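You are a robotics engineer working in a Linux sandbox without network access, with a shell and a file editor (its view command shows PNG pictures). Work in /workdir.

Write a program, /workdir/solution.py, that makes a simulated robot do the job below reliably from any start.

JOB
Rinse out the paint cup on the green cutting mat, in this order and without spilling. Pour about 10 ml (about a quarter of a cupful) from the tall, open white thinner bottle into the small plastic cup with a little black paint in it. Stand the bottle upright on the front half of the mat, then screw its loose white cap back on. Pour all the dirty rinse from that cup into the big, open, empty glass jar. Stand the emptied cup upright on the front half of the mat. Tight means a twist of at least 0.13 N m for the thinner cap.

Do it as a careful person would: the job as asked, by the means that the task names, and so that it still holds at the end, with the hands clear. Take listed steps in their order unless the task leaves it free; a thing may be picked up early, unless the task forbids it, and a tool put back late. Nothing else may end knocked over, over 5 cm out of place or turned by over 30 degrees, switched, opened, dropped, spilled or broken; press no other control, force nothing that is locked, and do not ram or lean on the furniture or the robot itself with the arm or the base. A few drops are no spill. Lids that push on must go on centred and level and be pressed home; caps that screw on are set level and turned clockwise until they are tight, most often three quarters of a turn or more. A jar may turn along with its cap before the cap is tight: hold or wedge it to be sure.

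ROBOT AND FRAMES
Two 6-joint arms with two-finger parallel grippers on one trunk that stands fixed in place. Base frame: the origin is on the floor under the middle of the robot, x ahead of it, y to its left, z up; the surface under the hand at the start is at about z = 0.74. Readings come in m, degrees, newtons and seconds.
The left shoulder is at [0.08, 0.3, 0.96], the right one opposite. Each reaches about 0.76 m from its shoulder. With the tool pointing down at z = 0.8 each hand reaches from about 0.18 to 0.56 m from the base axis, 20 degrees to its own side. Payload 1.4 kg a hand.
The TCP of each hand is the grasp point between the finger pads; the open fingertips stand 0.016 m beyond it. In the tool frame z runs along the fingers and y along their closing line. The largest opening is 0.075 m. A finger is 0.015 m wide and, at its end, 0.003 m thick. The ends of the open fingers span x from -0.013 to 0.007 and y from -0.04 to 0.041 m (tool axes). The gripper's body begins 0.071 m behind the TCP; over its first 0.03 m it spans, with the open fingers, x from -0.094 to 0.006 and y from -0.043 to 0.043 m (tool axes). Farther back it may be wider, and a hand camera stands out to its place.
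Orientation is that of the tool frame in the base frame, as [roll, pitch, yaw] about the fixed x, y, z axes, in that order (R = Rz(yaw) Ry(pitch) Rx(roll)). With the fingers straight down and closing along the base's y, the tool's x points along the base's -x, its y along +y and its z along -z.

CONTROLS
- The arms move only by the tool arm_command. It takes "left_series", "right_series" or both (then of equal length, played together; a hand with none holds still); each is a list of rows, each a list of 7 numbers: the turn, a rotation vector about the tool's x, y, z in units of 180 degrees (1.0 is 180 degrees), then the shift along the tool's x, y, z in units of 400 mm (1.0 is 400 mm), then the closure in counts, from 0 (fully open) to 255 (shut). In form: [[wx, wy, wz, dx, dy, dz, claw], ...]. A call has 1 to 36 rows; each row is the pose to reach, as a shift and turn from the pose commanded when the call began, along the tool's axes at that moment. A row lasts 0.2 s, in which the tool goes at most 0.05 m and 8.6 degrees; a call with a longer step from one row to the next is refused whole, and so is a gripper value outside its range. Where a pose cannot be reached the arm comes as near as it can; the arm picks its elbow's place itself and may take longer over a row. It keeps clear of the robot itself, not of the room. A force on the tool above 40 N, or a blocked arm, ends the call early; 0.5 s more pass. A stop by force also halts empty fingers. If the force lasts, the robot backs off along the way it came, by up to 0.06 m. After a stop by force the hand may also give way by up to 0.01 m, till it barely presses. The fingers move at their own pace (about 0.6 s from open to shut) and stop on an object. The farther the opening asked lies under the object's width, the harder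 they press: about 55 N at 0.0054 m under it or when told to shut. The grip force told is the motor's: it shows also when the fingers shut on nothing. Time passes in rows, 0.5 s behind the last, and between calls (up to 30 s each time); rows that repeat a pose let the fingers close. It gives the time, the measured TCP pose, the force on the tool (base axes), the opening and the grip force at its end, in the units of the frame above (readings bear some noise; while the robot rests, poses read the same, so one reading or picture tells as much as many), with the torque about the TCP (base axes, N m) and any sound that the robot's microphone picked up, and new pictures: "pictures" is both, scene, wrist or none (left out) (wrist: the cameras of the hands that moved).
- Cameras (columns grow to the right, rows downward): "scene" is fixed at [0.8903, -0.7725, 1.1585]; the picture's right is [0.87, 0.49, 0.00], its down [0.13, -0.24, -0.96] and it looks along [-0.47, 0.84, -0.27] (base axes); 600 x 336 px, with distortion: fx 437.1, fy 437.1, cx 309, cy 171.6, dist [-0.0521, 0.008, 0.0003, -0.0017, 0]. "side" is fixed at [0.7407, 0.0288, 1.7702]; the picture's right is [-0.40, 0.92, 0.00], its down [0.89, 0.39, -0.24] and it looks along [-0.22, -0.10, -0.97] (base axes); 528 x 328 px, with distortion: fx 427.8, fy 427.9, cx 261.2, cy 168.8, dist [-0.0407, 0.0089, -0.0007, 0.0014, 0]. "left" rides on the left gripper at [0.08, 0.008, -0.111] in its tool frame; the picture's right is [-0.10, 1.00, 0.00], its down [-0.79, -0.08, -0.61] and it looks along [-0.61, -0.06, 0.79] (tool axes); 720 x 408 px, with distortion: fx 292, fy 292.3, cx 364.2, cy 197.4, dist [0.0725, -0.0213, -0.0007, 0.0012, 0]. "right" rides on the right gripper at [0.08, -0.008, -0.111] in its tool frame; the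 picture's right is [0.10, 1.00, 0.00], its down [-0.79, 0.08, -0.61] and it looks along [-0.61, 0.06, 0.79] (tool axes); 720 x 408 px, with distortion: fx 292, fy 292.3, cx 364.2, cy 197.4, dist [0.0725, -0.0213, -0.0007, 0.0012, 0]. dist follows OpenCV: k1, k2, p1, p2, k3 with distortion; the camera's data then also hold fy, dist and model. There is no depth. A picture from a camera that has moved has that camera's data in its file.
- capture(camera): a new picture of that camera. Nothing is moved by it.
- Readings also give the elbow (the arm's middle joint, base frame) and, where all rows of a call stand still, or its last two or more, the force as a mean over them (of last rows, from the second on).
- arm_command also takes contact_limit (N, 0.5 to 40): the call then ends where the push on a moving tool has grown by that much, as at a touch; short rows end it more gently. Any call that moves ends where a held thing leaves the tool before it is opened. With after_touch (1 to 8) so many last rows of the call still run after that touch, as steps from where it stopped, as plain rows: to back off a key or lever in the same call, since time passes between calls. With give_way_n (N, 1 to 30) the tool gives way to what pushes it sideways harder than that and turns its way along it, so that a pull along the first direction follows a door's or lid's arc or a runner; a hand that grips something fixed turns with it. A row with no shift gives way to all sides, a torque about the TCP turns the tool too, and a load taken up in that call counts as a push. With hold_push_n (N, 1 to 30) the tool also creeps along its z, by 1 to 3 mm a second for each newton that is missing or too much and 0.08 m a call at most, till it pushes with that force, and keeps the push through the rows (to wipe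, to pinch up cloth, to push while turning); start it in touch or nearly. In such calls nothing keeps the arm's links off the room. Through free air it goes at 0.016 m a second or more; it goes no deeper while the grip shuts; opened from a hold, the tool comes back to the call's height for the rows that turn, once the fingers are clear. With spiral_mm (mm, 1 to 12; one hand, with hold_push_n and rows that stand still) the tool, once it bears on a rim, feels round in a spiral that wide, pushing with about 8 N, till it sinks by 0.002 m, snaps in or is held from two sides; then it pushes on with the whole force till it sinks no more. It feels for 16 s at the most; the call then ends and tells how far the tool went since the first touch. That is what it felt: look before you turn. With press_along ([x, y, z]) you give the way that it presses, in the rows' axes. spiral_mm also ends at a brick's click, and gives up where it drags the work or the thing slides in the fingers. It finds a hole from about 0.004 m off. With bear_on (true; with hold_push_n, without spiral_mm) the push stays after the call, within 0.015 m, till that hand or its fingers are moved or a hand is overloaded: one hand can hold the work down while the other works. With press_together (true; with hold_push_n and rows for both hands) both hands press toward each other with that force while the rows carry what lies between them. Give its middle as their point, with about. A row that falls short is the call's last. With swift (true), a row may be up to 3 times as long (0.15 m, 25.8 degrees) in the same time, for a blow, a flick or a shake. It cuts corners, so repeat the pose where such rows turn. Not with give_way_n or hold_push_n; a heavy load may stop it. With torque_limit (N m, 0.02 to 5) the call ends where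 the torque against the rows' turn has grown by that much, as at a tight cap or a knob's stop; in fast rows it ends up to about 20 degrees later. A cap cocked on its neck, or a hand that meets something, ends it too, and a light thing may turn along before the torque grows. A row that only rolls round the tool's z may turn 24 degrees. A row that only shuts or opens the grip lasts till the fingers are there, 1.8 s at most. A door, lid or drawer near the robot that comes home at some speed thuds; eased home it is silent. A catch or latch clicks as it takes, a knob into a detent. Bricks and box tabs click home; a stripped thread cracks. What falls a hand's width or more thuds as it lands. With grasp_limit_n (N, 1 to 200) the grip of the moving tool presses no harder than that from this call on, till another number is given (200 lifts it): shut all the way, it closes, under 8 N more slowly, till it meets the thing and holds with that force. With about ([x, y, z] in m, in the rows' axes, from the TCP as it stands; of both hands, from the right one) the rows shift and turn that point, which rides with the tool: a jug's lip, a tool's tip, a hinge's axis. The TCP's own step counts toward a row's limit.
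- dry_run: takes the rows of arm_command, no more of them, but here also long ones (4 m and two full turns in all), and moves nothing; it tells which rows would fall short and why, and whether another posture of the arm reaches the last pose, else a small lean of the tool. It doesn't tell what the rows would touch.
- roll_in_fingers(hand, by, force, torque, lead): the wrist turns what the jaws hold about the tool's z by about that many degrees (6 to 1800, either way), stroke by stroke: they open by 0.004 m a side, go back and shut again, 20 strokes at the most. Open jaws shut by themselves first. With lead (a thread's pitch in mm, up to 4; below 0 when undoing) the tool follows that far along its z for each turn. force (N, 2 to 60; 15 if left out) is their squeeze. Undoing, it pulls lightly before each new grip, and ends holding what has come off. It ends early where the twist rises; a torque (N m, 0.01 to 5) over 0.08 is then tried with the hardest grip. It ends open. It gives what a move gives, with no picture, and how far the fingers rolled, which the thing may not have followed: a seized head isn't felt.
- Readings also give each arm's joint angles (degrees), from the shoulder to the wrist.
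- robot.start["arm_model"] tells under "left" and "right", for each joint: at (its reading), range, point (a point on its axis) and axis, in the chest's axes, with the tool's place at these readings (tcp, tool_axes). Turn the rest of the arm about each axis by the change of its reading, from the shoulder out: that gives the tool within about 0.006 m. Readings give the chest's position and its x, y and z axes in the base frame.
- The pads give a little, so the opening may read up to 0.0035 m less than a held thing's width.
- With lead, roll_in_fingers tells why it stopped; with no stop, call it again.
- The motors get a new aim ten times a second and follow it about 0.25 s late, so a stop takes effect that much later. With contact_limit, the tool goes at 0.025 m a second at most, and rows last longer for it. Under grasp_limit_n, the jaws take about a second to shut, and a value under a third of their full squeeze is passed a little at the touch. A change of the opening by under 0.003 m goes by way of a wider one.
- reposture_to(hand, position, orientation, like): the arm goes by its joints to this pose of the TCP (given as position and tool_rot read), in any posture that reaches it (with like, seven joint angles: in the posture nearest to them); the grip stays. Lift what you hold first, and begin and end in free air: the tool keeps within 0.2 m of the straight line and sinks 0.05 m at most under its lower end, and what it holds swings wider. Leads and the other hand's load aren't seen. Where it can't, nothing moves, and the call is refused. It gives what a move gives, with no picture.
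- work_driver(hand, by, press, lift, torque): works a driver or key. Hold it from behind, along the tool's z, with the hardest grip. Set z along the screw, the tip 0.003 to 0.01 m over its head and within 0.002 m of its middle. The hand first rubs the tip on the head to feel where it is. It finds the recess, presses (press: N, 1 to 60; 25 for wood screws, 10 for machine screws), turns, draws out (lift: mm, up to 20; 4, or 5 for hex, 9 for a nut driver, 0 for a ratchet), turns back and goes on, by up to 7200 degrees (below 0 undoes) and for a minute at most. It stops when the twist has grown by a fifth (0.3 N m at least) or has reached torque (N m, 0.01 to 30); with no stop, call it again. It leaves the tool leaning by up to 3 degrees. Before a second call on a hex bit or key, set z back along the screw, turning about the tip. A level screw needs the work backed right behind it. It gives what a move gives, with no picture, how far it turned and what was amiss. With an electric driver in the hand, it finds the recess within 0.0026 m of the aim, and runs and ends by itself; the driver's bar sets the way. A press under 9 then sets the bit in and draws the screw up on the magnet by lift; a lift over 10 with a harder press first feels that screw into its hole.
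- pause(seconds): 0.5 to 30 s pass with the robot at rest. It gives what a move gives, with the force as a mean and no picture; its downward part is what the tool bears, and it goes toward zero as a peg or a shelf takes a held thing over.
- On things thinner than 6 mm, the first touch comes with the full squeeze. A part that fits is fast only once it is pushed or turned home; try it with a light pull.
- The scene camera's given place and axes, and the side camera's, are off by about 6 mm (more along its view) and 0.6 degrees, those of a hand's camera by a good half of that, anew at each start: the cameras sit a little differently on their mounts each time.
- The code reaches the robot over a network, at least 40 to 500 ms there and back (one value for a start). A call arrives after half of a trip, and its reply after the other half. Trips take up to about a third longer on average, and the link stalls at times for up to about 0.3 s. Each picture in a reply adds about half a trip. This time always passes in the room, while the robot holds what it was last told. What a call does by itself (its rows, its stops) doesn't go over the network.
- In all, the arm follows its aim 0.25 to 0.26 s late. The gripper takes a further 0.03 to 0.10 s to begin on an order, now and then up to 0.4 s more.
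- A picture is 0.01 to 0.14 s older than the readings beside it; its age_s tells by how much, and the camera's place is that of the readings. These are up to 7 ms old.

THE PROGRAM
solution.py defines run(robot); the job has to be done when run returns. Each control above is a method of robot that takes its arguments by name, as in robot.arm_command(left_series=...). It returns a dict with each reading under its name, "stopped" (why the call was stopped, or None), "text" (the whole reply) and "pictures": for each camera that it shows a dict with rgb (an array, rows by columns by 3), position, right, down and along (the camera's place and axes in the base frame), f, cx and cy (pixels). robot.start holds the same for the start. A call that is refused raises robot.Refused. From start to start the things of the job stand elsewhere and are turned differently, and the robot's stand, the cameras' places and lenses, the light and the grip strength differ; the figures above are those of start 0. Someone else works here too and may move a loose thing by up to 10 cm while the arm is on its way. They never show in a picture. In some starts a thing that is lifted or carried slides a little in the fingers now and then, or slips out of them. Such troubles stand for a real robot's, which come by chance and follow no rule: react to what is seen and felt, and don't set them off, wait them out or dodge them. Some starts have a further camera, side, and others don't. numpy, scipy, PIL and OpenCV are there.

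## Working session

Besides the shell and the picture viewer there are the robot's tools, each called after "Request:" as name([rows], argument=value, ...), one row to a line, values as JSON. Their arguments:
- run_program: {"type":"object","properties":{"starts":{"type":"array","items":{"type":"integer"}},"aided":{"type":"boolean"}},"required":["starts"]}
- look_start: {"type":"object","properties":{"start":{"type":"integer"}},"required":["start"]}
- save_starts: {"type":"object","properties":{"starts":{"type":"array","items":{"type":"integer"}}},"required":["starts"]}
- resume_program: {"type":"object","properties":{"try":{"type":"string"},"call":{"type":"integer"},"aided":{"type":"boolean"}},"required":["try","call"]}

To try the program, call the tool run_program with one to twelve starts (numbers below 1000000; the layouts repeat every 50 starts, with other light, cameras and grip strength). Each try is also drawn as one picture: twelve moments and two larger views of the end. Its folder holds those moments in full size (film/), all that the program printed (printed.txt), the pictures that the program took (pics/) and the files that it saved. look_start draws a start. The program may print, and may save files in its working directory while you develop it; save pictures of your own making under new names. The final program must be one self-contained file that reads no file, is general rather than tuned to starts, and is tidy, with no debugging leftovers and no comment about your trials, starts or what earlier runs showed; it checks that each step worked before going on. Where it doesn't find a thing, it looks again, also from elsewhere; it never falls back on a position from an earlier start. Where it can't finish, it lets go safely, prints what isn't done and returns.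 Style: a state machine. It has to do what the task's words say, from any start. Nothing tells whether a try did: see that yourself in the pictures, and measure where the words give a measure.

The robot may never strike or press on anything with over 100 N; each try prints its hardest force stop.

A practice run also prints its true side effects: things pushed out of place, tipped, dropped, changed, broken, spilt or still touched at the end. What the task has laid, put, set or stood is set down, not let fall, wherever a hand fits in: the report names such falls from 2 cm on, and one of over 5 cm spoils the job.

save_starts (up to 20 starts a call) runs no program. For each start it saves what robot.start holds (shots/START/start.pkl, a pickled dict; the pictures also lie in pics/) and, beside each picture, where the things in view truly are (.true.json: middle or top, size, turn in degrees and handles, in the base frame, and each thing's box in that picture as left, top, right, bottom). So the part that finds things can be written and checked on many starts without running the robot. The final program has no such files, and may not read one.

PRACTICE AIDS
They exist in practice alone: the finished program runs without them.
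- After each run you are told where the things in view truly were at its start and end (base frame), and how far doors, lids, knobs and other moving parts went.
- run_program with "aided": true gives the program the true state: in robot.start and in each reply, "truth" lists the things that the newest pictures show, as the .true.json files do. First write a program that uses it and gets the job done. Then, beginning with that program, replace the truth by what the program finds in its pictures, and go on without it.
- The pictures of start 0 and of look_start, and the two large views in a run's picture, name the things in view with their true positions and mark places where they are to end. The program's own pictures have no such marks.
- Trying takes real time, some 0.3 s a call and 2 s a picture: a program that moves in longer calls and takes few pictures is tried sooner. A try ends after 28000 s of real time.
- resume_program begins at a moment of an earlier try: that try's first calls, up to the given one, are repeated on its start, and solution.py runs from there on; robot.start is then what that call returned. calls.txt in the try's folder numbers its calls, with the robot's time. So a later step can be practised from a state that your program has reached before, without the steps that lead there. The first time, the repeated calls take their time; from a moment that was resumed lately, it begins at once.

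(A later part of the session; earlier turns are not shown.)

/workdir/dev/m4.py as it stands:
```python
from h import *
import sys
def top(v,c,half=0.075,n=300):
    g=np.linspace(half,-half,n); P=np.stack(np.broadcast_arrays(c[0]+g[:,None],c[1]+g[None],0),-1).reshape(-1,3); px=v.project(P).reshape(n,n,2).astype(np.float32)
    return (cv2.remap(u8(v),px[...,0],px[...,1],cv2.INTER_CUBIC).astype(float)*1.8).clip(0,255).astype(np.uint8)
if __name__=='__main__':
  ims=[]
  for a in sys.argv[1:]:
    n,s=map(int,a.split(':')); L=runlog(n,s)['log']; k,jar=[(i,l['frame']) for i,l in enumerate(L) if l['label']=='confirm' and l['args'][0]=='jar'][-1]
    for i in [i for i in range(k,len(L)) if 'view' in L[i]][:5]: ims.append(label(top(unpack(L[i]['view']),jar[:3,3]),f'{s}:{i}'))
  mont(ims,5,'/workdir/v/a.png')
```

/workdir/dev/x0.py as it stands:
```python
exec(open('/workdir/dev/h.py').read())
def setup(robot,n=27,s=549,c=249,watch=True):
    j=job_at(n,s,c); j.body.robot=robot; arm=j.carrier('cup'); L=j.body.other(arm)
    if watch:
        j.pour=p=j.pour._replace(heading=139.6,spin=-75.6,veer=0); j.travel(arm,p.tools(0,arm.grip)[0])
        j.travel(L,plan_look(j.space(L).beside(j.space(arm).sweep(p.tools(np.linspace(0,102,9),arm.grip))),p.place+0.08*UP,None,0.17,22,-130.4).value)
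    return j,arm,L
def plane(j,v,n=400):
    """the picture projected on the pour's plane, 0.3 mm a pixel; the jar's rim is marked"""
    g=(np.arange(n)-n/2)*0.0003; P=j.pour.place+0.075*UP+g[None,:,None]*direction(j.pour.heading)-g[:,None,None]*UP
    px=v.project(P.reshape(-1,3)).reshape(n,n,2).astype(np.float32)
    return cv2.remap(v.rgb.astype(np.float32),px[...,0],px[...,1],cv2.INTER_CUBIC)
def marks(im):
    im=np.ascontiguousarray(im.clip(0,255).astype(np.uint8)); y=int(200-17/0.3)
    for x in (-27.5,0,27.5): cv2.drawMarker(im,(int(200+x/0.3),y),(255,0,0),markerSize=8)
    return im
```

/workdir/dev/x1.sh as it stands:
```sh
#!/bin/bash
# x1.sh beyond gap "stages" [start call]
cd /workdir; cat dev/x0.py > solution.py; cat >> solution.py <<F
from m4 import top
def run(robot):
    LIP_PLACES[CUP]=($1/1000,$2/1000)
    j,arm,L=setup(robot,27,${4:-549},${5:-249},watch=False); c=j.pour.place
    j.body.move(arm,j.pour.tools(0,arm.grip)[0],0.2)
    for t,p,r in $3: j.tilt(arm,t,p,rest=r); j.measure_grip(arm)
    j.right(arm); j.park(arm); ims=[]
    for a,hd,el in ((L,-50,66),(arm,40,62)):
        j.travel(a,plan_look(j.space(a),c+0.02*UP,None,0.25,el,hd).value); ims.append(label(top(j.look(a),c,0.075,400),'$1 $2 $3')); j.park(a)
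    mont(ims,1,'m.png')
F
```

Request:
resume_program(try="027_start549", call=249)

```text
start 549: the program ran to its end; ended at 483 s after 24 calls; force stops 0; side effects: paint cup is still touched; picture: runs/043_start549/film.png
truly, at the start (base frame, m): thinner bottle middle [0.605, -0.033, 0.831], turned 166.0 degrees; paint cup middle [0.475, 0.095, 0.761], turned -179.0 degrees; green cutting mat top [0.49, -0.1, 0.742], turned -90.0 degrees; waste jar middle [0.424, -0.169, 0.788], turned -101.0 degrees; spare airbrush middle [0.498, -0.418, 0.82], turned 162.0 degrees; spare airbrush middle [0.466, 0.452, 0.829], turned -68.0 degrees; spare airbrush holder middle [0.467, 0.438, 0.793], turned -90.0 degrees; spare airbrush middle [0.545, -0.418, 0.82], turned 162.0 degrees; bottle cap middle [0.572, 0.414, 0.868], turned -90.0 degrees; pipette middle [0.485, -0.143, 0.746], turned 88.0 degrees; water bottle middle [0.572, 0.414, 0.807], turned -90.0 degrees; cotton wad middle [0.575, -0.256, 0.75]; spare airbrush middle [0.596, -0.418, 0.82], turned 162.0 degrees; airbrush cup lid middle [0.414, 0.098, 0.745], turned -90.0 degrees; paint cap middle [0.627, -0.361, 0.788], turned -142.0 degrees; bottle cap middle [0.6, 0.465, 0.908], turned -82.0 degrees
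truly, at the end (base frame, m): thinner bottle middle [0.419, -0.301, 0.831], turned -180.0 degrees; paint cup middle [0.308, -0.314, 1.049], turned -178.0 degrees; green cutting mat top [0.49, -0.1, 0.742], turned -90.0 degrees; waste jar middle [0.424, -0.169, 0.788], turned -101.0 degrees; thinner cap middle [0.419, -0.301, 0.915], turned -1.0 degrees; spare airbrush middle [0.466, 0.452, 0.829], turned -68.0 degrees; spare airbrush middle [0.498, -0.418, 0.82], turned 162.0 degrees; bottle cap middle [0.572, 0.414, 0.868], turned -90.0 degrees; spare airbrush holder middle [0.467, 0.438, 0.793], turned -90.0 degrees; spare airbrush middle [0.545, -0.418, 0.82], turned 162.0 degrees; bottle cap middle [0.6, 0.465, 0.908], turned -82.0 degrees; pipette bulb middle [0.483, -0.202, 0.754], slid to -0.0 (shut 0.0, open 0.005); water bottle middle [0.572, 0.414, 0.807], turned -90.0 degrees; airbrush trigger middle [0.449, -0.607, 0.846], slid to -0.0 (shut 0.0, open 0.004); pipette middle [0.485, -0.143, 0.746], turned 88.0 degrees; spare airbrush middle [0.596, -0.418, 0.82], turned 162.0 degrees
truly, parts that move: pipette bulb slides from 0 (shut) to 5 (open) mm: -0 at the start, -0 to -0 on the way, -0 at the end; silver stick's clip lever turns from 0 (shut) to 20 (open) degrees: -0 at the start, -0 to -0 on the way, -0 at the end; airbrush trigger slides from 0 (shut) to 4 (open) mm: -0 at the start, -0 to -0 on the way, -0 at the end
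```

```bash
cd /workdir/dev && ./x1.sh 1 6 "((35,.5,0),(102,.7,18))"
```

```text
(no output)
```

Request:
resume_program(try="027_start549", call=249)

```text
start 549: the program ran to its end; ended at 479 s after 24 calls; force stops 0; side effects: paint cup is still touched; picture: runs/044_start549/film.png
truly, at the start (base frame, m): thinner bottle middle [0.605, -0.033, 0.831], turned 166.0 degrees; paint cup middle [0.475, 0.095, 0.761], turned -179.0 degrees; green cutting mat top [0.49, -0.1, 0.742], turned -90.0 degrees; waste jar middle [0.424, -0.169, 0.788], turned -101.0 degrees; spare airbrush middle [0.498, -0.418, 0.82], turned 162.0 degrees; spare airbrush middle [0.466, 0.452, 0.829], turned -68.0 degrees; spare airbrush holder middle [0.467, 0.438, 0.793], turned -90.0 degrees; spare airbrush middle [0.545, -0.418, 0.82], turned 162.0 degrees; bottle cap middle [0.572, 0.414, 0.868], turned -90.0 degrees; pipette middle [0.485, -0.143, 0.746], turned 88.0 degrees; water bottle middle [0.572, 0.414, 0.807], turned -90.0 degrees; cotton wad middle [0.575, -0.256, 0.75]; spare airbrush middle [0.596, -0.418, 0.82], turned 162.0 degrees; airbrush cup lid middle [0.414, 0.098, 0.745], turned -90.0 degrees; paint cap middle [0.627, -0.361, 0.788], turned -142.0 degrees; bottle cap middle [0.6, 0.465, 0.908], turned -82.0 degrees
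truly, at the end (base frame, m): thinner bottle middle [0.419, -0.301, 0.831], turned -180.0 degrees; paint cup middle [0.308, -0.313, 1.047], turned -178.0 degrees; green cutting mat top [0.49, -0.1, 0.742], turned -90.0 degrees; waste jar middle [0.424, -0.169, 0.788], turned -101.0 degrees; thinner cap middle [0.419, -0.301, 0.915], turned -1.0 degrees; spare airbrush middle [0.466, 0.452, 0.829], turned -68.0 degrees; spare airbrush middle [0.498, -0.418, 0.82], turned 162.0 degrees; bottle cap middle [0.572, 0.414, 0.868], turned -90.0 degrees; spare airbrush middle [0.545, -0.418, 0.82], turned 162.0 degrees; spare airbrush holder middle [0.467, 0.438, 0.793], turned -90.0 degrees; bottle cap middle [0.6, 0.465, 0.908], turned -82.0 degrees; airbrush trigger middle [0.449, -0.607, 0.846], slid to -0.0 (shut 0.0, open 0.004); pipette middle [0.485, -0.143, 0.746], turned 88.0 degrees; water bottle middle [0.572, 0.414, 0.807], turned -90.0 degrees; spare airbrush middle [0.596, -0.418, 0.82], turned 162.0 degrees; airbrush middle [0.445, -0.608, 0.827], turned -76.0 degrees
truly, parts that move: pipette bulb slides from 0 (shut) to 5 (open) mm: -0 at the start, -0 to -0 on the way, -0 at the end; silver stick's clip lever turns from 0 (shut) to 20 (open) degrees: -0 at the start, -0 to -0 on the way, -0 at the end; airbrush trigger slides from 0 (shut) to 4 (open) mm: -0 at the start, -0 to -0 on the way, -0 at the end
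```

```bash
cd /workdir && rm -f v/a.png && python3 -c "
import cv2,numpy as np,glob
cv2.imwrite('v/a.png',np.hstack([cv2.imread(f'runs/{n:03d}_start549/m.png') for n in (42,43,44)]))"
```

```text
(no output)
```

View /workdir/v/a.png

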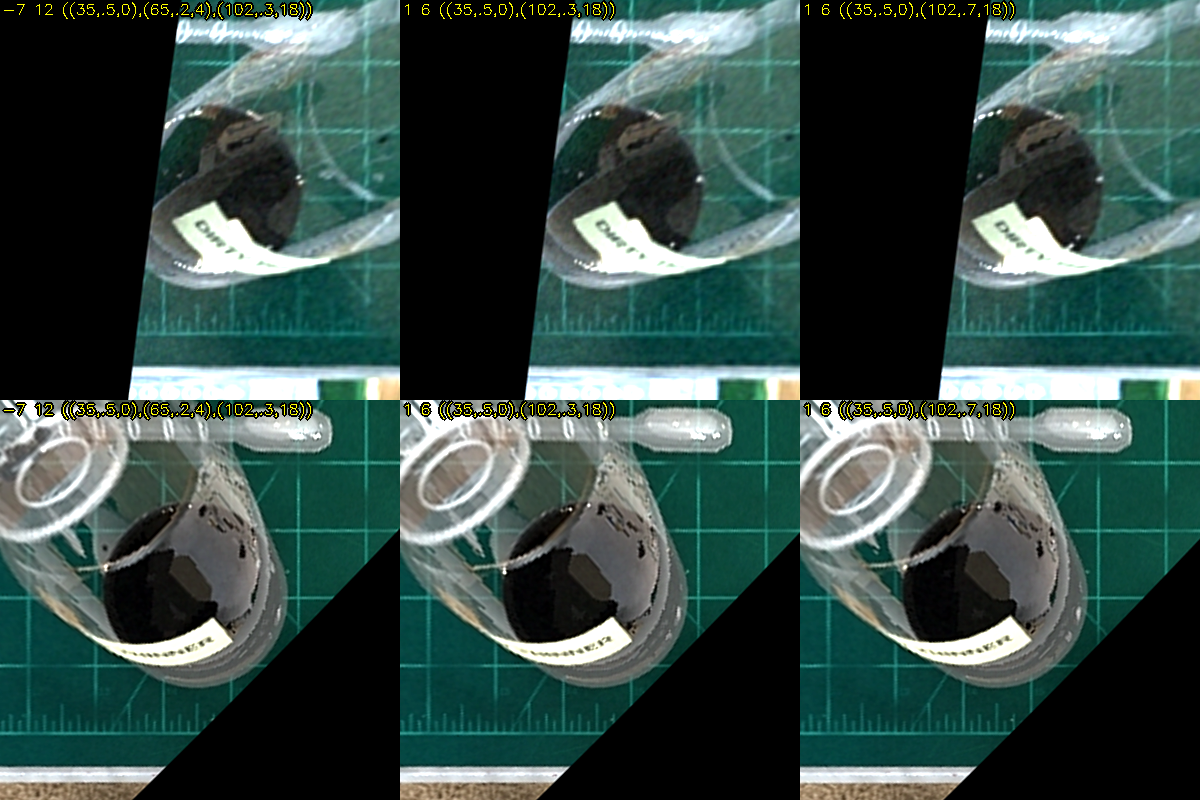

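```bash
cd /workdir && cat src/e_plan.py
```

```text
# --------------------------------------------------------------------------- room for the arms

AMPLE_ROOM, GOOD_ROOM, LEAST_ROOM = 0.025, 0.018, 0.006
TRUNK_FRONT = 0.155
# Balls (x, y, z, radius) that cover the palm, its motors, and the camera with its boom.
HAND_BALLS = np.array([(x, y, -0.077, 0.016) for x in np.linspace(-0.08, -0.008, 4) for y in (-0.036, -0.012, 0.012, 0.036)]
                      + [(-0.044, 0, z, 0.036) for z in (-0.115, -0.145, -0.175)]
                      + [(x, y, -0.135 + 0.25 * x, 0.014) for x in (0, 0.025, 0.05) for y in (-0.014, 0.014)]
                      + [(0.086, y, -0.118, 0.021) for y in (-0.01, 0.01)])
# Radii of the balls that cover the wrist's motor, the forearm and the upper arm.
ARM_RADII = np.array([0.043, 0.036] + [0.045, 0.045, 0.045, 0.047, 0.053, 0.06, 0.068, 0.072] + [0.06, 0.05, 0.05])


def finger_balls(opening):
    balls = []
    for z in (0.015, 0.006, -0.004, -0.014, -0.024, -0.034, -0.045, -0.062):
        back, thick = (np.interp(-z, -FINGER_SECTIONS[:, 0], FINGER_SECTIONS[:, k]) for k in (1, 2))
        balls += [(x, side * (opening + thick) / 2, z, thick / 2) for side in (-1, 1)
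                  for x in np.linspace(FINGER_FRONT - thick / 3, back + thick / 2, int(2.5 - back / 0.025))]
    return np.array(balls)


def hand_balls(opening, load=()):
    """The balls that cover fingers, load and hand, in the tool frame."""
    return np.vstack([finger_balls(opening), np.pad(np.reshape(load, (-1, 3)), ((0, 0), (0, 1))), HAND_BALLS])


def arm_balls(arm, q, opening, load=()):
    """Centres, for each row of q, and radii of the balls that cover fingers, load, hand and arm."""
    tools, slopes, joints = arm.chain(q)
    local = hand_balls(opening, load)
    hand = local[:, :3] @ tools[:, :3, :3].transpose(0, 2, 1) + tools[:, None, :3, 3]
    axis = slopes[:, 3:, 4] * np.sign(arm.axes[4] @ (arm.points[4] - arm.points[3]))
    corners = joints[:, 4] + 0.025 * axis, joints[:, 3], joints[:, 2], joints[:, 1]
    links = [np.linspace(a, b, count, endpoint=False, axis=1) for a, b, count in zip(corners, corners[1:], (2, 7, 4))]
    return np.concatenate([hand, *links], 1), np.concatenate([local[:, 3], ARM_RADII])


def without(things, name):
    return {key: frame for key, frame in things.items() if key != name}


class Space:
    """The room that one arm has among the things, the clutter and the other arm.

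    held names what it carries, and grip is that thing's pose in the tool frame.
    """

    def __init__(self, bench, arm, things, other_balls=None, held=None, grip=None):
        self.bench, self.arm, self.things, self.other_balls = bench, arm, things, other_balls
        self.held, self.grip = held, grip

    def holding(self, name, grip):
        return Space(self.bench, self.arm, without(self.things, name), self.other_balls, name, grip)

    def beside(self, other_balls):
        return Space(self.bench, self.arm, self.things, other_balls, self.held, self.grip)

    def bulk(self, q, opening=None):
        """Balls that the other arm must keep clear of while this one takes all of these postures."""
        centres, radii = self.balls(q, opening)
        return centres.reshape(-1, 3), np.tile(radii, len(centres))

    def sweep(self, tools, opening=None):
        return self.bulk(self.arm.solve(tools)[0], opening)

    def balls(self, q, opening=None):
        shape = SHAPES.get(self.held)
        load = transform(self.grip, shape.surface) if shape else ()
        return arm_balls(self.arm, q, opening or (2 * shape.radius if shape else FULL_OPENING), load)

    def gaps(self, points, spared=None, count=None):
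        """How far points lie from all but the table; the first count of them may touch the spared thing."""
        gaps = self.bench.clutter_gap(points)
        for name, frame in self.things.items():
            gap = SHAPES[name].gap(transform(inverse(frame), points))
            if name == spared:
                gap[..., :count] = 1
                gap += 0.012
            gaps = np.minimum(gaps, gap)
        if self.other_balls:
            centres, radii = self.other_balls
            apart, nearest = cKDTree(centres).query(points, 4, distance_upper_bound=0.17)
            gaps = np.minimum(gaps, (apart - np.append(radii, 0)[nearest]).min(-1) - self.arm.berth)
        return gaps

    def clearance(self, q, touching=None, opening=None):
        """The least gap for each row of q. The fingers and the load may touch the table and the named thing."""
        centres, radii = self.balls(q, opening)
        hand = len(radii) - len(ARM_RADII)
        delicate = hand - len(HAND_BALLS)
        table = self.bench.table_gap(centres)
        table[:, :hand] = np.minimum(table[:, :hand], centres[:, :hand, 0] - TRUNK_FRONT - self.arm.berth)
        table[:, :delicate] += AMPLE_ROOM if touching else 0
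        return (np.minimum(table, self.gaps(centres, touching, delicate)) - radii).min(1)

    def room(self, courses, touching=None, opening=None):
        """For each course of tool poses, the least clearance; a joint near its limit counts as little."""
        courses = np.array(courses)
        room = np.full(len(courses), AMPLE_ROOM)
        for step in reversed(range(courses.shape[1])):
            alive = np.nonzero(room > LEAST_ROOM)[0]
            if len(alive):
                q, margins = self.arm.solve(courses[alive, step])
                room[alive] = np.minimum(room[alive], 0.002 * margins)
                alive, q = alive[margins > 0], q[margins > 0]
            if len(alive):
                room[alive] = np.minimum(room[alive], self.clearance(q, touching, opening))
        return room

    def detour(self, goal, back, height, bulge):
        """Joint angles and margins of a way that draws back, rises to a height, crosses over and comes down.

        Midway it bulges out from the shoulder. A held thing is kept upright on it.
        """
        arm, start = self.arm, self.arm.tool
        outward = [direction(bearing(arm, end[:3, 3])) for end in (start, goal)]
        first, last = (shifted(end, max(0, height - end[2, 3]) * UP - back * out) for end, out in zip((start, goal), outward))
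        rise, crossing, descent = straight(start, first), straight(first, last), straight(last, goal)
        if self.held or bulge:
            arc = bulge * np.sin(np.linspace(0, np.pi, len(crossing) + 1)[1:])
            return arm.solve(rise + [shifted(tool, out * unit(sum(outward))) for tool, out in zip(crossing, arc)] + descent)
        q, margins = arm.solve(rise + descent)
        return np.insert(q, len(rise), np.linspace(q[len(rise) - 1], q[len(rise)], 30), 0), margins

    def route(self, goal, least_height=0.0):
        """Joint angles along a free way to the tool pose, as direct as it can be; if possible, over least_height."""
        def length(detour):
            back, height, bulge = detour
            return back + height + abs(bulge) + 20 * max(0, least_height - height)

        def gaps(q):
            return np.array([self.clearance(q), self.beside(None).clearance(q)])

        arm, ends = self.arm, np.array([self.arm.tool[:3, 3], goal[:3, 3]])
        end_gaps = gaps(np.vstack([arm.q, arm.reach(goal)]))[:, None]
        heights = np.append(np.arange(ends[:, 2].min(), 0.42, 0.02), 0.42)
        best, least_lack = None, 0.01
        for detour in sorted(itertools.product((0, 0.07, 0.14), heights, (0, -0.05, 0.05, -0.11, 0.11)), key=length):
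            route, margins = self.detour(goal, *detour)
            if margins[1:].min() < 0:
                continue
            # Near a tight end the way may be as tight, but it has to open up from there.
            from_ends = np.linalg.norm(arm.chain(route)[0][:, None, :3, 3] - ends, axis=-1)
            wanted = np.minimum((end_gaps + 0.2 * from_ends).min(-1) - 0.006, GOOD_ROOM)
            lack = (wanted - gaps(route)).max()
            if lack < least_lack:
                best, least_lack = route, lack
            if lack < 0:
                break
        if best is None:
            raise Setback(f"there is no free way for the {arm.side} arm")
        return best


# --------------------------------------------------------------------------- plans

# A way to grasp: the tool's point that goes on the thing's axis, at which heights and pitches,
# the way in (along the heading and up), the squeeze in newtons, and how far it is then lifted.
CARRY_HEIGHT = 0.05
Grasp = namedtuple("Grasp", "point heights pitches approach force lift", defaults=[CARRY_HEIGHT])
WEIGHTS = {"bottle": 2.0, "cap": 0.0, "cup": 0.15}
GRASPS = {"bottle": Grasp((0, 0, -0.002), (0.105, 0.115, 0.095), (18, 23, 12), (-0.075, 0.015), 40),
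          "cap": Grasp((0.002, 0, 0.0105), (0.0105,), (54, 47, 62, 70, 42), (-0.03, 0.05), 40),
          "cup": Grasp((-0.005, 0, 0.003), (0.033,), (50, 42, 60, 75), (-0.04, 0.045), 12)}
STEADYING = Grasp((0, 0, 0.006), (0.055, 0.045, 0.065, 0.075), (14, 9, 19), (-0.06, 0.012), 40, 0.0)
Reach = namedtuple("Reach", "arm before tool")
Choice = namedtuple("Choice", "merit value")
RECEIVERS = {"bottle": "cup", "cup": "jar"}
READY_TILT = 64
FULL_TILTS = {BOTTLE: 92, CUP: 102}
# A lip that is raised by more than this might let the stream miss.
MOST_RISE = 0.018
LIP_PLACES = {BOTTLE: (-0.002, 0.01), CUP: (0.001, 0.006)}


def first_choice(choices):
    """The best of the choices, or the first that has good room."""
    best = None
    for choice in filter(None, choices):
        best = choice if best is None or choice.merit > best.merit else best
        if best.merit >= GOOD_ROOM:
            break
    return best


def weakest(choice, *conditions):
    """The choice, rated by the worst of it and of what must go with it."""
    return Choice(min(each.merit for each in (choice, *conditions)), choice.value) if choice and all(conditions) else None


def roundabout(*steps):
    """The merit of a way that takes extra steps."""
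    return Choice(0.4 * min(step.merit for step in steps), None) if all(steps) else None


def best_with(choices, condition):
    """The best of ranked choices, when each is rated along with the plan that condition makes for it."""
    best = None
    for choice in choices:
        if best and best.merit >= min(choice.merit - 0.002, GOOD_ROOM):
            break
        best = first_choice([best, weakest(choice, condition(choice.value))])
    return best


def decided(choice, purpose):
    if not choice:
        raise Setback(f"there is no room to {purpose}")
    return choice.value


def ranked(values, room, penalties):
    """The values that have enough room, by their room less their penalty."""
    merits = room - penalties
    return [Choice(merits[k], values[k]) for k in np.argsort(-merits) if room[k] > LEAST_ROOM]


def choose(values, room, penalties):
    return first_choice(ranked(values, room, penalties))


def bearing(arm, place):
    return heading_of(place[:2] - arm.points[0, :2])


def plan_grasp(space, name, grasp, pitches=None):
    """The tool poses before and at the grasp."""
    place = space.things[name][:3, 3]
    courses, penalties = [], []
    for swing, (rank, height), pitch in itertools.product(range(-72, 73, 8), enumerate(grasp.heights),
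                                                          pitches or grasp.pitches):
        heading = bearing(space.arm, place) + swing
        tool = tool_at(place + height * UP, heading, pitch, grasp.point)
        away = grasp.approach[0] * direction(heading) + grasp.approach[1] * UP
        courses.append([shifted(tool, away), shifted(tool, away / 2), tool, shifted(tool, grasp.lift * UP)])
        penalties.append(1e-4 * abs(swing) + 0.001 * (rank + grasp.pitches.index(pitch)))
    return choose([Reach(space.arm, *course[::2]) for course in courses], space.room(courses, name), np.array(penalties))


class Pour(namedtuple("Pour", "vessel target place heading spin veer")):
    """A way to pour from one shape into another that stands at a place.

    The vessel tilts toward the heading and is spun about its own axis by spin. While it is
    upright, the heading differs by veer, which eases the wrist.
    """

    def course(self, tilts, grip):
        """The tool's poses at these tilts, and how far each is raised to leave a gap under vessel and hand."""
        vessel, target, tilts = self.vessel, self.target, np.atleast_1d(tilts)
        headings = self.heading + np.interp(tilts, (0, READY_TILT - 4), (self.veer, 0))
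        lip = pose(about_z(self.spin), (-vessel.profile[-1, 0], 0, -vessel.height)) @ inverse(grip)
        beyond, gap = LIP_PLACES[vessel]
        over_rim = np.array([beyond, 0, target.height + gap + 0.002])
        tools = np.array([pose(about_z(heading), self.place) @ pose(about_y(tilt), over_rim)
                          for heading, tilt in zip(headings, tilts)]) @ lip
        balls = hand_balls(2 * vessel.radius, transform(grip, vessel.surface))
        centres = balls[:, :3] @ tools[:, :3, :3].transpose(0, 2, 1) + tools[:, None, :3, 3] - self.place
        aside = np.hypot(centres[..., 0], centres[..., 1]) - target.radius - balls[:, 3]
        floor = np.maximum(np.interp(aside, (0.002, 0.01, 0.05), (target.height + gap, target.height, 0.014)),
                           np.interp(tilts, (40, READY_TILT), (CARRY_HEIGHT, 0))[:, None] * (balls[:, 3] == 0))
        rises = np.maximum(0, (floor - centres[..., 2] + balls[:, 3]).max(1))
        tools[:, 2, 3] += rises
        return tools, rises

    def tools(self, tilts, grip):
        return self.course(tilts, grip)[0]


def plan_pours(space):
    """Ways to pour from the held vessel: which way to tilt it, and over which part of its rim."""
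    target = RECEIVERS[space.held]
    place, shape, ahead = space.things[target][:3, 3], SHAPES[space.held], facing(inverse(space.grip))
    # A cup's fingers flank its rim, so it must pour between them.
    sides = range(-48, 49, 16) if shape is CUP else (-105, -90, -75, -60, -45, -30, 30, 45, 60, 75, 90, 105)
    pours, courses, penalties = [], [], []
    for aside, side, veer in itertools.product(range(-180, 180, 10), sides, (0, -45, 45)):
        if veer and abs(wrapped(aside + side + veer)) >= abs(wrapped(aside + side)):
            continue
        pour = Pour(shape, SHAPES[target], place, bearing(space.arm, place) + aside, side - ahead, veer)
        tools, rises = pour.course(np.linspace(0, FULL_TILTS[shape], 8), space.grip)
        if rises[-1] < MOST_RISE:
            pours.append(pour)
            courses.append(tools)
            penalties.append(0.003 * abs(direction(aside)[0]) + 2e-5 * abs(veer) + 0.1 * rises[-1]
                             + (2e-6 * side ** 2 if shape is CUP else 2e-6 * (abs(side) - 75) ** 2))
    return ranked(pours, space.room(courses, target), np.array(penalties)) if pours else []


def plan_pour(space, other):
    """The best way to pour; from the bottle, it must be one that the other arm can watch."""
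    pours = plan_pours(space)
    if space.held == "cup":
        return first_choice(pours)
    watching, distinct = Space(space.bench, other, space.things), {}
    for choice in pours:
        distinct.setdefault((choice.value.heading, choice.value.spin), choice)
    return best_with(list(distinct.values())[:16], lambda pour: plan_watch(watching, space, pour))


def plan_take_and_pour(space, name, other):
    """A grasp of the vessel with which it can then be poured."""
    def with_pour(grasp):
        holding = space.holding(name, inverse(grasp.value.tool) @ space.things[name])
        return weakest(grasp, plan_pour(holding, other))

    grasps = (plan_grasp(space, name, GRASPS[name], [pitch]) for pitch in GRASPS[name].pitches)
    return first_choice(map(with_pour, filter(None, grasps)))


def plan_set_down(space, site):
    """The pose in which the held thing is best stood on the site."""
    release = inverse(space.grip)
    ahead = bearing(space.arm, site) - facing(release)
    swings = np.arange(-72, 73, 12)
    frames = [pose(about_z(ahead + swing), site) for swing in swings]
    courses = [[shifted(frame @ release, 0.03 * UP), frame @ release] for frame in frames]
    exits = [[backed_off(course[1], GRASPS[space.held])] for course in courses]
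    empty = Space(space.bench, space.arm, space.things, space.other_balls)
    return choose(frames, np.minimum(space.room(courses, space.held, FULL_OPENING), empty.room(exits, space.held)),
                  1e-4 * np.abs(swings))


def backed_off(tool, grasp):
    return shifted(tool, grasp.approach[0] * direction(facing(tool)) + grasp.approach[1] * UP)


def free_sites(space, radius):
    """Places on the front half of the mat for a thing of this radius, and the bare mat around each."""
    bench = space.bench
    sites = cells_in(bench.low + (0.04, 0), bench.high, 0.015).reshape(-1, 3)
    sites = sites[bench.on_front_half(sites, 0.015)]
    spare = np.minimum(space.gaps(sites), space.gaps(sites + 0.036 * UP)) - radius
    return sites[spare > 0.008], spare[spare > 0.008]


def plan_site(space, *prospects):
    """Where to stand the held thing. Each prospect plans a later step for the things as they then stand."""
    def test(stage, frame):
        if stage == 0:
            return plan_set_down(space, frame[:3, 3])
        return weakest(Choice(1, frame), prospects[stage - 1]({**space.things, space.held: frame}))

    # Best first: a site is only tested further while no other promises more. Its weakest merits count first.
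    queue = [([-min(spare - 0.003, GOOD_ROOM)] + [-GOOD_ROOM] * (len(prospects) + 1), 0,
              distance(site, space.arm.tool[:3, 3]), rank, standing(site))
             for rank, (site, spare) in enumerate(zip(*free_sites(space, SHAPES[space.held].radius)))]
    heapq.heapify(queue)
    while queue:
        lacks, passed, way, rank, frame = heapq.heappop(queue)
        if -passed > len(prospects):
            return Choice(-lacks[0], frame)
        if choice := test(-passed, frame):
            lacks = sorted(lacks + [-choice.merit], reverse=True)[:-1]
            heapq.heappush(queue, (lacks, passed - 1, way, rank, choice.value))
    return None


# Heights of the cap's lower edge when it hovers over the neck, has caught on it, is set on it and is screwed home.
CAP_HOVER, CAP_CAUGHT, CAP_SET, CAP_HOME = 0.195, 0.175, 0.169, 0.166
STROKE, STROKE_OPENING = 60, 0.045
Capping = namedtuple("Capping", "arm pitch heading hold")


def stroke_pose(place, heading, pitch, lift=0.0):
    return tool_at(place + (CAP_HOME + 0.0065 + lift) * UP, heading, pitch, GRASPS["cap"].point)


def plan_capping(space, holder, pitches):
    """For each pitch, the heading at which the strokes begin, and the other arm's low grasp of the bottle."""
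    steadying = Space(space.bench, holder, space.things)
    place, swings = space.things["bottle"][:3, 3], np.arange(-48, 49, 8)
    headings = bearing(space.arm, place) + STROKE / 2 + swings
    for pitch in pitches:
        def strokes(heading):
            return [stroke_pose(place, heading - turn, pitch, lift)
                    for turn, lift in ((0, 0.04), (STROKE, 0.04), (STROKE / 2, 0), (0, 0), (STROKE, 0))]

        def hold(heading):
            return plan_grasp(steadying.beside(space.sweep(strokes(heading), STROKE_OPENING)), "bottle", STEADYING)

        room = space.room([*map(strokes, headings)], "bottle", STROKE_OPENING)
        if best := best_with(ranked(headings, room, 1e-4 * np.abs(swings)), hold):
            yield Choice(best.merit, Capping(space.arm, pitch, best.value, hold(best.value).value))


def plan_take_cap(space, holder):
    """A grasp of the cap with which it can be screwed on while the other arm steadies the bottle."""
    grasp = GRASPS["cap"]
    return first_choice(weakest(plan_grasp(space, "cap", grasp, [capping.value.pitch]), capping)
                        for capping in plan_capping(space, holder, grasp.pitches))


def look_pose(arm, target, reach, elevation, heading, dip=15, squint=0):
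    """The tool pose whose camera sees the target dip degrees under the middle of its picture, then turned aside by squint."""
    camera = target - reach * (about_z(heading) @ about_y(elevation))[:, 0]
    return tool_at(camera, heading + squint, elevation + 37.7 - dip, arm.mount[:3, 3])


def plan_look(space, target, subject, reach, elevation, heading):
    """A pose, near the one asked for, from which the camera has a free sight of the subject at the target."""
    options = np.array(list(itertools.product((1, 1.15, 1.3, 1.5, 1.75, 2), (0, -12, -6, 6, 14),
                                              range(-60, 61, 15), (15, 24, 4), (0, -25, 25))))
    tools = np.array([look_pose(space.arm, target, reach * further, elevation + higher, heading + aside, dip, squint)
                      for further, higher, aside, dip, squint in options])
    sight = np.linspace(target, (tools @ space.arm.mount)[:, :3, 3], 30, axis=1)[:, 3:]
    room = space.room(tools[:, None])
    if subject:
        room = np.minimum(room, space.gaps(sight, subject).min(1) - 0.008)
    penalties = np.abs(options - (1, 0, 0, 15, 0)) @ (0.018, 2e-4, 1e-4, 8e-5, 3e-5) + 0.005 * (options[:, 1] < -10)
    return choose(tools, room, penalties)


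def plan_watch(space, pourer, pour, elevation=54):
    """Where the free hand sees into the cup while the bottle is poured; pourer is the other hand's space."""
    centres, radii = pourer.sweep(pour.tools(np.linspace(READY_TILT, FULL_TILTS[BOTTLE], 5), pourer.grip))
    return plan_look(space.beside((centres, 1.3 * radii)), pour.place + 0.012 * UP, "cup", 0.25, elevation, pour.heading + 180)


def rest_pose(arm, middle):
    """Drawn back to the arm's own side, with the camera on the mat."""
    camera = arm.points[0] * (1, 1, 0) + (0.16, 0.11 * np.sign(arm.points[0, 1]), 0.35)
    return tool_at(camera, np.clip(heading_of(middle - camera), -45, 45), 50, arm.mount[:3, 3])
```

```bash
cd /workdir && sed -n 1,330p src/f_job.py
```

```text
# --------------------------------------------------------------------------- skills

# A hand this high passes over anything that stands on the mat.
SAFE_HEIGHT = 0.26


class Hands:
    """What the robot can do on the bench: look, take, tilt and put down."""

    def __init__(self, robot):
        self.body = Body(robot)
        self.bench = None
        self.pour = None

    def carrier(self, name):
        return next((arm for arm in self.body.arms if arm.held == name), None)

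    def space(self, arm):
        other = self.body.other(arm)
        balls = Space(self.bench, other, {}, None, other.held, other.grip).bulk(other.q[None], other.opening)
        return Space(self.bench, arm, self.bench.things, balls, arm.held, arm.grip)

    def travel(self, arm, goal, least_height=0.0):
        self.body.play({arm: arm.timed(self.space(arm).route(goal, least_height), 0.5 if arm.held else 1.0)})

    def park(self, arm, least_height=0.0):
        goal = rest_pose(arm, self.bench.middle)
        if distance(arm.tool[:3, 3], goal[:3, 3]) > 0.02:
            self.travel(arm, goal, least_height)

    def settle(self, arm, goal, tolerance, away=0.008 * UP):
        """Ends near the goal. Joints stick, so each correction backs off and comes anew."""
        self.body.move(arm, goal, 0.2, rest=1)
        for _ in range(4):
            note("settle", (arm.tool - goal)[:3, 3] * 1000, np.degrees(twist_between(goal, arm.tool)[3:]))
            if distance(arm.tool[:3, 3], goal[:3, 3]) < tolerance:
                break
            self.body.follow(arm, through(arm.tool, shifted(goal, away), goal), 0.1, rest=1)

    def look(self, arm):
        view = self.body.look(arm)
        view.obstruct(*self.space(arm).other_balls)
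        return view

    def lose(self, name):
        self.bench.doubted.add(name)
        raise Setback(f"the {name} is no longer where it stood")

    def check(self, arm):
        """Takes a view, and makes sure that nothing in it has been moved."""
        view = self.look(arm)
        for name in self.bench.vanished(view):
            note("vanished", name, view=view, frame=self.bench.things[name])
            self.lose(name)
        return view

    def confirm(self, arm, name):
        """Makes sure that the thing still stands where it was seen, and refines its place.

        Where its outline is faint, the other hand looks too.
        """
        view = self.check(arm)
        frame, sureness = recognise(view, name, self.bench.things[name])
        note("confirm", name, view.on_grid, sureness, (frame - self.bench.things[name])[:3, 3] * 1000, view=view, frame=frame)
        needed = 0.46 * 0.85 ** self.bench.false_alarms[name]
        if sureness < needed:
            second = self.check(self.body.other(arm))
            note("second", name, second.on_grid, recognise(second, name, self.bench.things[name])[1], view=second, frame=self.bench.things[name])
            if sureness + recognise(second, name, self.bench.things[name])[1] < 1.65 * needed:
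                self.lose(name)
        if sureness > 0.38:
            self.bench.things[name] = standing(frame[:2, 3])
        return view

    def watch(self, arm, name, reach, elevation, heading):
        target = transform(self.bench.things[name], SHAPES[name].height / 3 * UP)
        self.travel(arm, decided(plan_look(self.space(arm), target, name, reach, elevation, heading), f"see the {name}"))
        return self.confirm(arm, name)

    def measure_grip(self, arm):
        """Finds how the held thing sits in the fingers now."""
        shape = SHAPES[arm.held]
        for _ in range(3):
            if not arm.still_holds:
                raise Setback(f"the {arm.held} has slipped out of the fingers")
            view, before = self.look(arm), arm.load
            pivot = inverse(arm.grip)[2, 3]
            fits = [fit_shape([view], shape, before, 0.0015, 0.003, 1.5, pivot)]
            fits += [fit_shape([view], shape, before @ standing((0, 0), -slide), 0.003, 0.004, 5, pivot)
                     for slide in np.arange(0, 0.2 * shape.height, 0.007)]
            frame, support = max(fits, key=lambda fit: fit[1] + 0.06 * (fit is fits[0]))
            note("grip", arm.held, support, arm.opening * 1000, twist_between(arm.grip, inverse(arm.tool) @ frame) * ([1000] * 3 + [57.3] * 3), np.array([f[1] for f in fits]), view=view, frame=frame)
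            if support > 0.38:
                arm.grip = inverse(arm.tool) @ frame
                if distance(transform(before, pivot * UP), transform(frame, pivot * UP)) < 0.008:
                    break
            self.body.wait(arm, 4)
        return view

    def grasp(self, reach, name, force):
        """Closes the fingers on a standing thing, looking on the way in that it is still there."""
        arm, shape = reach.arm, SHAPES[name]
        planned = self.bench.things[name][:3, 3]
        self.watch(arm, name, 0.26, 25 if shape is BOTTLE else 45, facing(reach.tool))
        self.travel(arm, reach.before)
        self.confirm(arm, name)
        arm.way_out = reach.before
        self.settle(arm, shifted(reach.tool, self.bench.things[name][:3, 3] - planned), 0.003 if shape is BOTTLE else 0.002,
                    0.15 * (reach.before - reach.tool)[:3, 3])
        self.confirm(arm, name)
        self.close_on(arm, name, force)

    def close_on(self, arm, name, force):
        self.body.set_grip(arm, 0, force)
        note("grasped", name, arm.opening * 1000)
        if not -0.009 < arm.opening - 2 * SHAPES[name].radius < 0.004:
            raise Setback(f"the fingers did not close on the {name}")

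    def take(self, reach, name):
        arm = reach.arm
        self.grasp(reach, name, GRASPS[name].force)
        grip = inverse(arm.tool) @ self.bench.things.pop(name)
        off_centre = transform(grip, inverse(grip)[2, 3] * UP)[1]
        arm.held, arm.grip, arm.width, arm.way_out = name, shifted(grip, (0, -off_centre, 0)), arm.opening, None
        arm.lift, arm.lift_point = WEIGHTS[name], transform(grip, SHAPES[name].height / 4 * UP)
        self.body.move(arm, shifted(arm.tool, CARRY_HEIGHT * UP), 0.2, rest=2)
        self.measure_grip(arm)
        self.check(self.body.other(arm))

    def tilting(self, arm, tilt, pace):
        """The timed path that brings the held vessel to this tilt of the pour."""
        now = tilt_of(arm.load)
        tilts = np.linspace(now, tilt, int(abs(tilt - now) / 5) + 2)[1:]
        path = arm.timed(arm.reach(self.pour.tools(tilts, arm.grip)), pace)
        gaps = self.space(arm).clearance(path, RECEIVERS[arm.held])
        note("tilting", tilt, gaps.min() * 1000)
        if gaps.min() < min(0.001, gaps[0] - 0.001):
            raise Setback(f"there is no room to tilt the {arm.held}")
        return path

    def tilt(self, arm, tilt, pace, **options):
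        self.body.play({arm: self.tilting(arm, tilt, pace)}, **options)

    def right(self, arm):
        """Brings the held vessel upright: the way it was tilted or, if its grip no longer allows that, any free way."""
        if not succeeds(self.tilt, arm, 0, 0.6):
            site = decided(plan_site(self.space(arm)), f"right the {arm.held}")
            self.travel(arm, shifted(site, 0.03 * UP) @ inverse(arm.grip))

    def splash(self, arm, tilt):
        """Tilts the bottle for a moment and back in one call, so that no delay can prolong the flow."""
        path, ready = self.tilting(arm, tilt, 0.5), arm.reach(self.pour.tools(READY_TILT, arm.grip))
        way_back = path[::-1] + np.linspace(0, ready[0] - path[0], len(path))
        self.body.play({arm: np.vstack([path, path[-1], path[-1], way_back])}, learn=0, rest=3)

    def let_go(self, arm):
        arm.held, arm.lift = None, 0.0
        if arm.claw:
            self.body.set_grip(arm, FULL_OPENING)
        way_out, arm.way_out = arm.way_out, None
        if way_out is not None:
            self.body.move(arm, way_out, 0.3)

    def put_down(self, arm, *prospects):
        """Stands the held thing where the later steps that the prospects plan have room."""
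        body, name = self.body, arm.held
        self.check(body.other(arm))
        frame = decided(plan_site(self.space(arm), *prospects) or plan_site(self.space(arm)), f"stand the {name}")
        note("site", name, frame[:2, 3] * 1000)
        self.travel(arm, shifted(frame, 0.03 * UP) @ inverse(arm.grip))
        self.measure_grip(arm)
        for height, pace, lift in ((0.008, 0.15, arm.lift), (-0.0015, 0.05, arm.lift), (-0.0025, 0.02, 0.0)):
            arm.lift = lift
            body.move(arm, shifted(frame, height * UP) @ inverse(arm.grip), pace, learn=0.5 * (height > 0))
            note("down", (arm.load - frame)[:3, 3] * 1000, tilt_of(arm.load), arm.force)
        if arm.load[2, 3] > 0.012 or tilt_of(arm.load) > 8:
            raise Setback(f"the {name} does not come to stand on the mat")
        self.bench.things[name] = standing(arm.load[:2, 3])
        arm.way_out = backed_off(frame @ inverse(arm.grip), GRASPS[name])
        self.let_go(arm)
        self.confirm(arm, name)
        self.park(arm)


# --------------------------------------------------------------------------- the job

DOSE, LEAST_DOSE, LARGEST_SPLASH, DREGS = 10.0, 9.5, 1.6, 0.8  # ml
FIRST_TILT, LAST_TILT = 83, 90
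HIGHEST_GRIP, STEEPEST_GRIP = 0.128, 32  # on the bottle
TIGHTENING_TORQUE = 0.2  # N m
TURNING_GRIP = 20  # N; with this squeeze the fingers slip before they could strip the thread
LEAST_CAP_TURN = 220
SHOULDER, WRIST = [1], [3, 4]
# Where the cap is slid to in search of the neck: to the side and ahead. Sight is least sure about the distance.
SEARCH_PATTERN = 0.0011 * np.array([(aside, ahead) for aside in (0, 1, -1) for ahead in (-1, -2, -3, 0, 1, 2, 3)])
# Pairs of viewpoints for a survey: how far to the hand's own side it aims, how far it turns inward, its elevation.
VIEWPOINTS = (((0.13, 0, 48), (0.08, 40, 52)), ((0.18, -10, 58), (-0.05, 50, 46)), ((0.0, 20, 62), (-0.12, 35, 40)))


class Job(Hands):
    """The state machine. Each state is a method that returns the next state."""

    MOST_SETBACKS, MOST_STATES = 12, 100

    def __init__(self, robot):
        super().__init__(robot)
        self.paint, self.onset = None, FIRST_TILT
        self.poured = self.dose_checked = self.cap_on = self.cap_tight = self.emptied = False
        self.capping = None
        self.cap_turn = self.setbacks = 0

    def run(self):
        state = self.first_survey
        for _ in range(self.MOST_STATES):
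            note("STATE", state.__name__, _time.process_time())
            try:
                state = state()
            except Setback as setback:
                print(f"{state.__name__}: {setback}")
                note("SETBACK", setback)
                self.setbacks += 1
                state = self.recover if self.bench and self.setbacks < self.MOST_SETBACKS else None
            if state is None:
                break
        self.finish()

    def in_place(self, name):
        return bool(self.bench) and name in self.bench.things and self.bench.on_front_half(self.bench.things[name][:3, 3])

    def next_step(self):
        if self.paint is None:
            return self.measure_paint
        if self.carrier("bottle"):
            return self.stand_bottle if self.poured else self.aim_bottle
        if self.carrier("cap"):
            return self.steady_bottle
        if self.carrier("cup"):
            return self.empty_cup if self.cap_tight and not self.emptied else self.stand_cup
        if not (self.poured and self.in_place("bottle")):
            return self.take_bottle
        if not self.dose_checked:
            return self.check_dose
        if not self.cap_tight:
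            return self.steady_bottle if self.cap_on else self.take_cap
        return self.inspect if self.emptied and self.in_place("cup") else self.take_cup

    # Plans for the steps, with whichever arm suits, for things that stand as given.

    def by_either_arm(self, things, first, plan):
        arms = first, self.body.other(first)
        return first_choice(plan(Space(self.bench, arm, things), other) for arm, other in (arms, arms[::-1]))

    def plan_filling(self, things):
        return self.by_either_arm(things, self.body.left, lambda space, other: plan_take_and_pour(space, "bottle", other))

    def plan_closing(self, things):
        return self.by_either_arm(things, self.body.right, plan_take_cap if "cap" in things else
                                  lambda space, other: first_choice(plan_capping(space, other, GRASPS["cap"].pitches)))

    def plan_emptying(self, things):
        return self.by_either_arm(without(things, "cap"), self.body.right,
                                  lambda space, other: plan_take_and_pour(space, "cup", other))

    def plan_shifting(self, things, name):
        return self.by_either_arm(things, self.body.left, lambda space, _: plan_grasp(space, name, GRASPS[name]))

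    # The states.

    def first_survey(self):
        """Calibrates both arms on the mat's grid and finds the things."""
        body = self.body
        views = {name: View(picture) for name, picture in body.robot.start["pictures"].items()}
        for arm in body.arms:
            views[arm.side].attach(views[arm.side].pose @ inverse(arm.mount), arm.opening)
        self.bench = Bench(*mat_bounds(views.values()))
        replies = [body.play({arm: arm.timed(arm.solve(look_pose(arm, *self.viewpoint(arm, *each)))[0], 1) for arm in body.arms},
                             rest=1, pictures="wrist") for each in VIEWPOINTS[0]]
        views = []
        for arm in body.arms:
            arm.mount = fit_mount([reply["pictures"][arm.side] for reply in replies], arm.mount)
            for reply in replies:
                arm.read(reply)
                views.append(body.look(arm, reply["pictures"][arm.side]))
        self.take_stock(views)
        for arm in body.arms:
            self.park(arm)
        return self.next_step()

    def viewpoint(self, arm, aside, inward, elevation):
        side = np.sign(arm.points[0, 1])
        return self.bench.middle + (0, side * aside, 0), 0.42, elevation, -side * inward

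    def take_stock(self, views):
        bench, views = self.bench, [view for view in views if view.on_grid]
        if len(views) < 2:
            raise Setback("the mat's grid is not seen")
        names = [name for name in SHAPES if not (self.carrier(name) or name == "cap" and self.cap_on)]
        hands_free = not any(arm.held for arm in self.body.arms)
        if not bench.things:
            bench.low, bench.high = mat_bounds(views)
        bench.take_stock(views, names)
        if hands_free:
            bench.map_clutter(views)
        note("things", *[x for k, v in self.bench.things.items() for x in (k, v[:2, 3] * 1000)], view=views, things=dict(bench.things), bounds=(bench.low, bench.high))
        for name in names:
            if name not in bench.things and name != "spare cup":
                raise Setback(f"the {name} is not seen")

    def recover(self):
        """Stops any flow, draws the empty hands back and rights what is still held."""
        arms = sorted(self.body.arms, key=lambda arm: -arm.tool[2, 3])
        for arm in arms:
            if self.carries_liquid(arm) and tilt_of(arm.load) > READY_TILT + 5:
                succeeds(self.tilt, arm, READY_TILT, 0.6)
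        # An arm that is hindered tries again when the other has gone.
        for arm in [arm for arm in sorted(arms, key=self.carries_liquid) if not succeeds(self.stand_down, arm)]:
            self.stand_down(arm)
        return self.survey

    def carries_liquid(self, arm):
        return arm.still_holds and arm.held != "cap"

    def stand_down(self, arm):
        if not arm.still_holds:
            self.let_go(arm)
        if not self.carries_liquid(arm):
            self.park(arm, SAFE_HEIGHT)
        elif self.pour and tilt_of(arm.load) > 15:
            self.right(arm)
```

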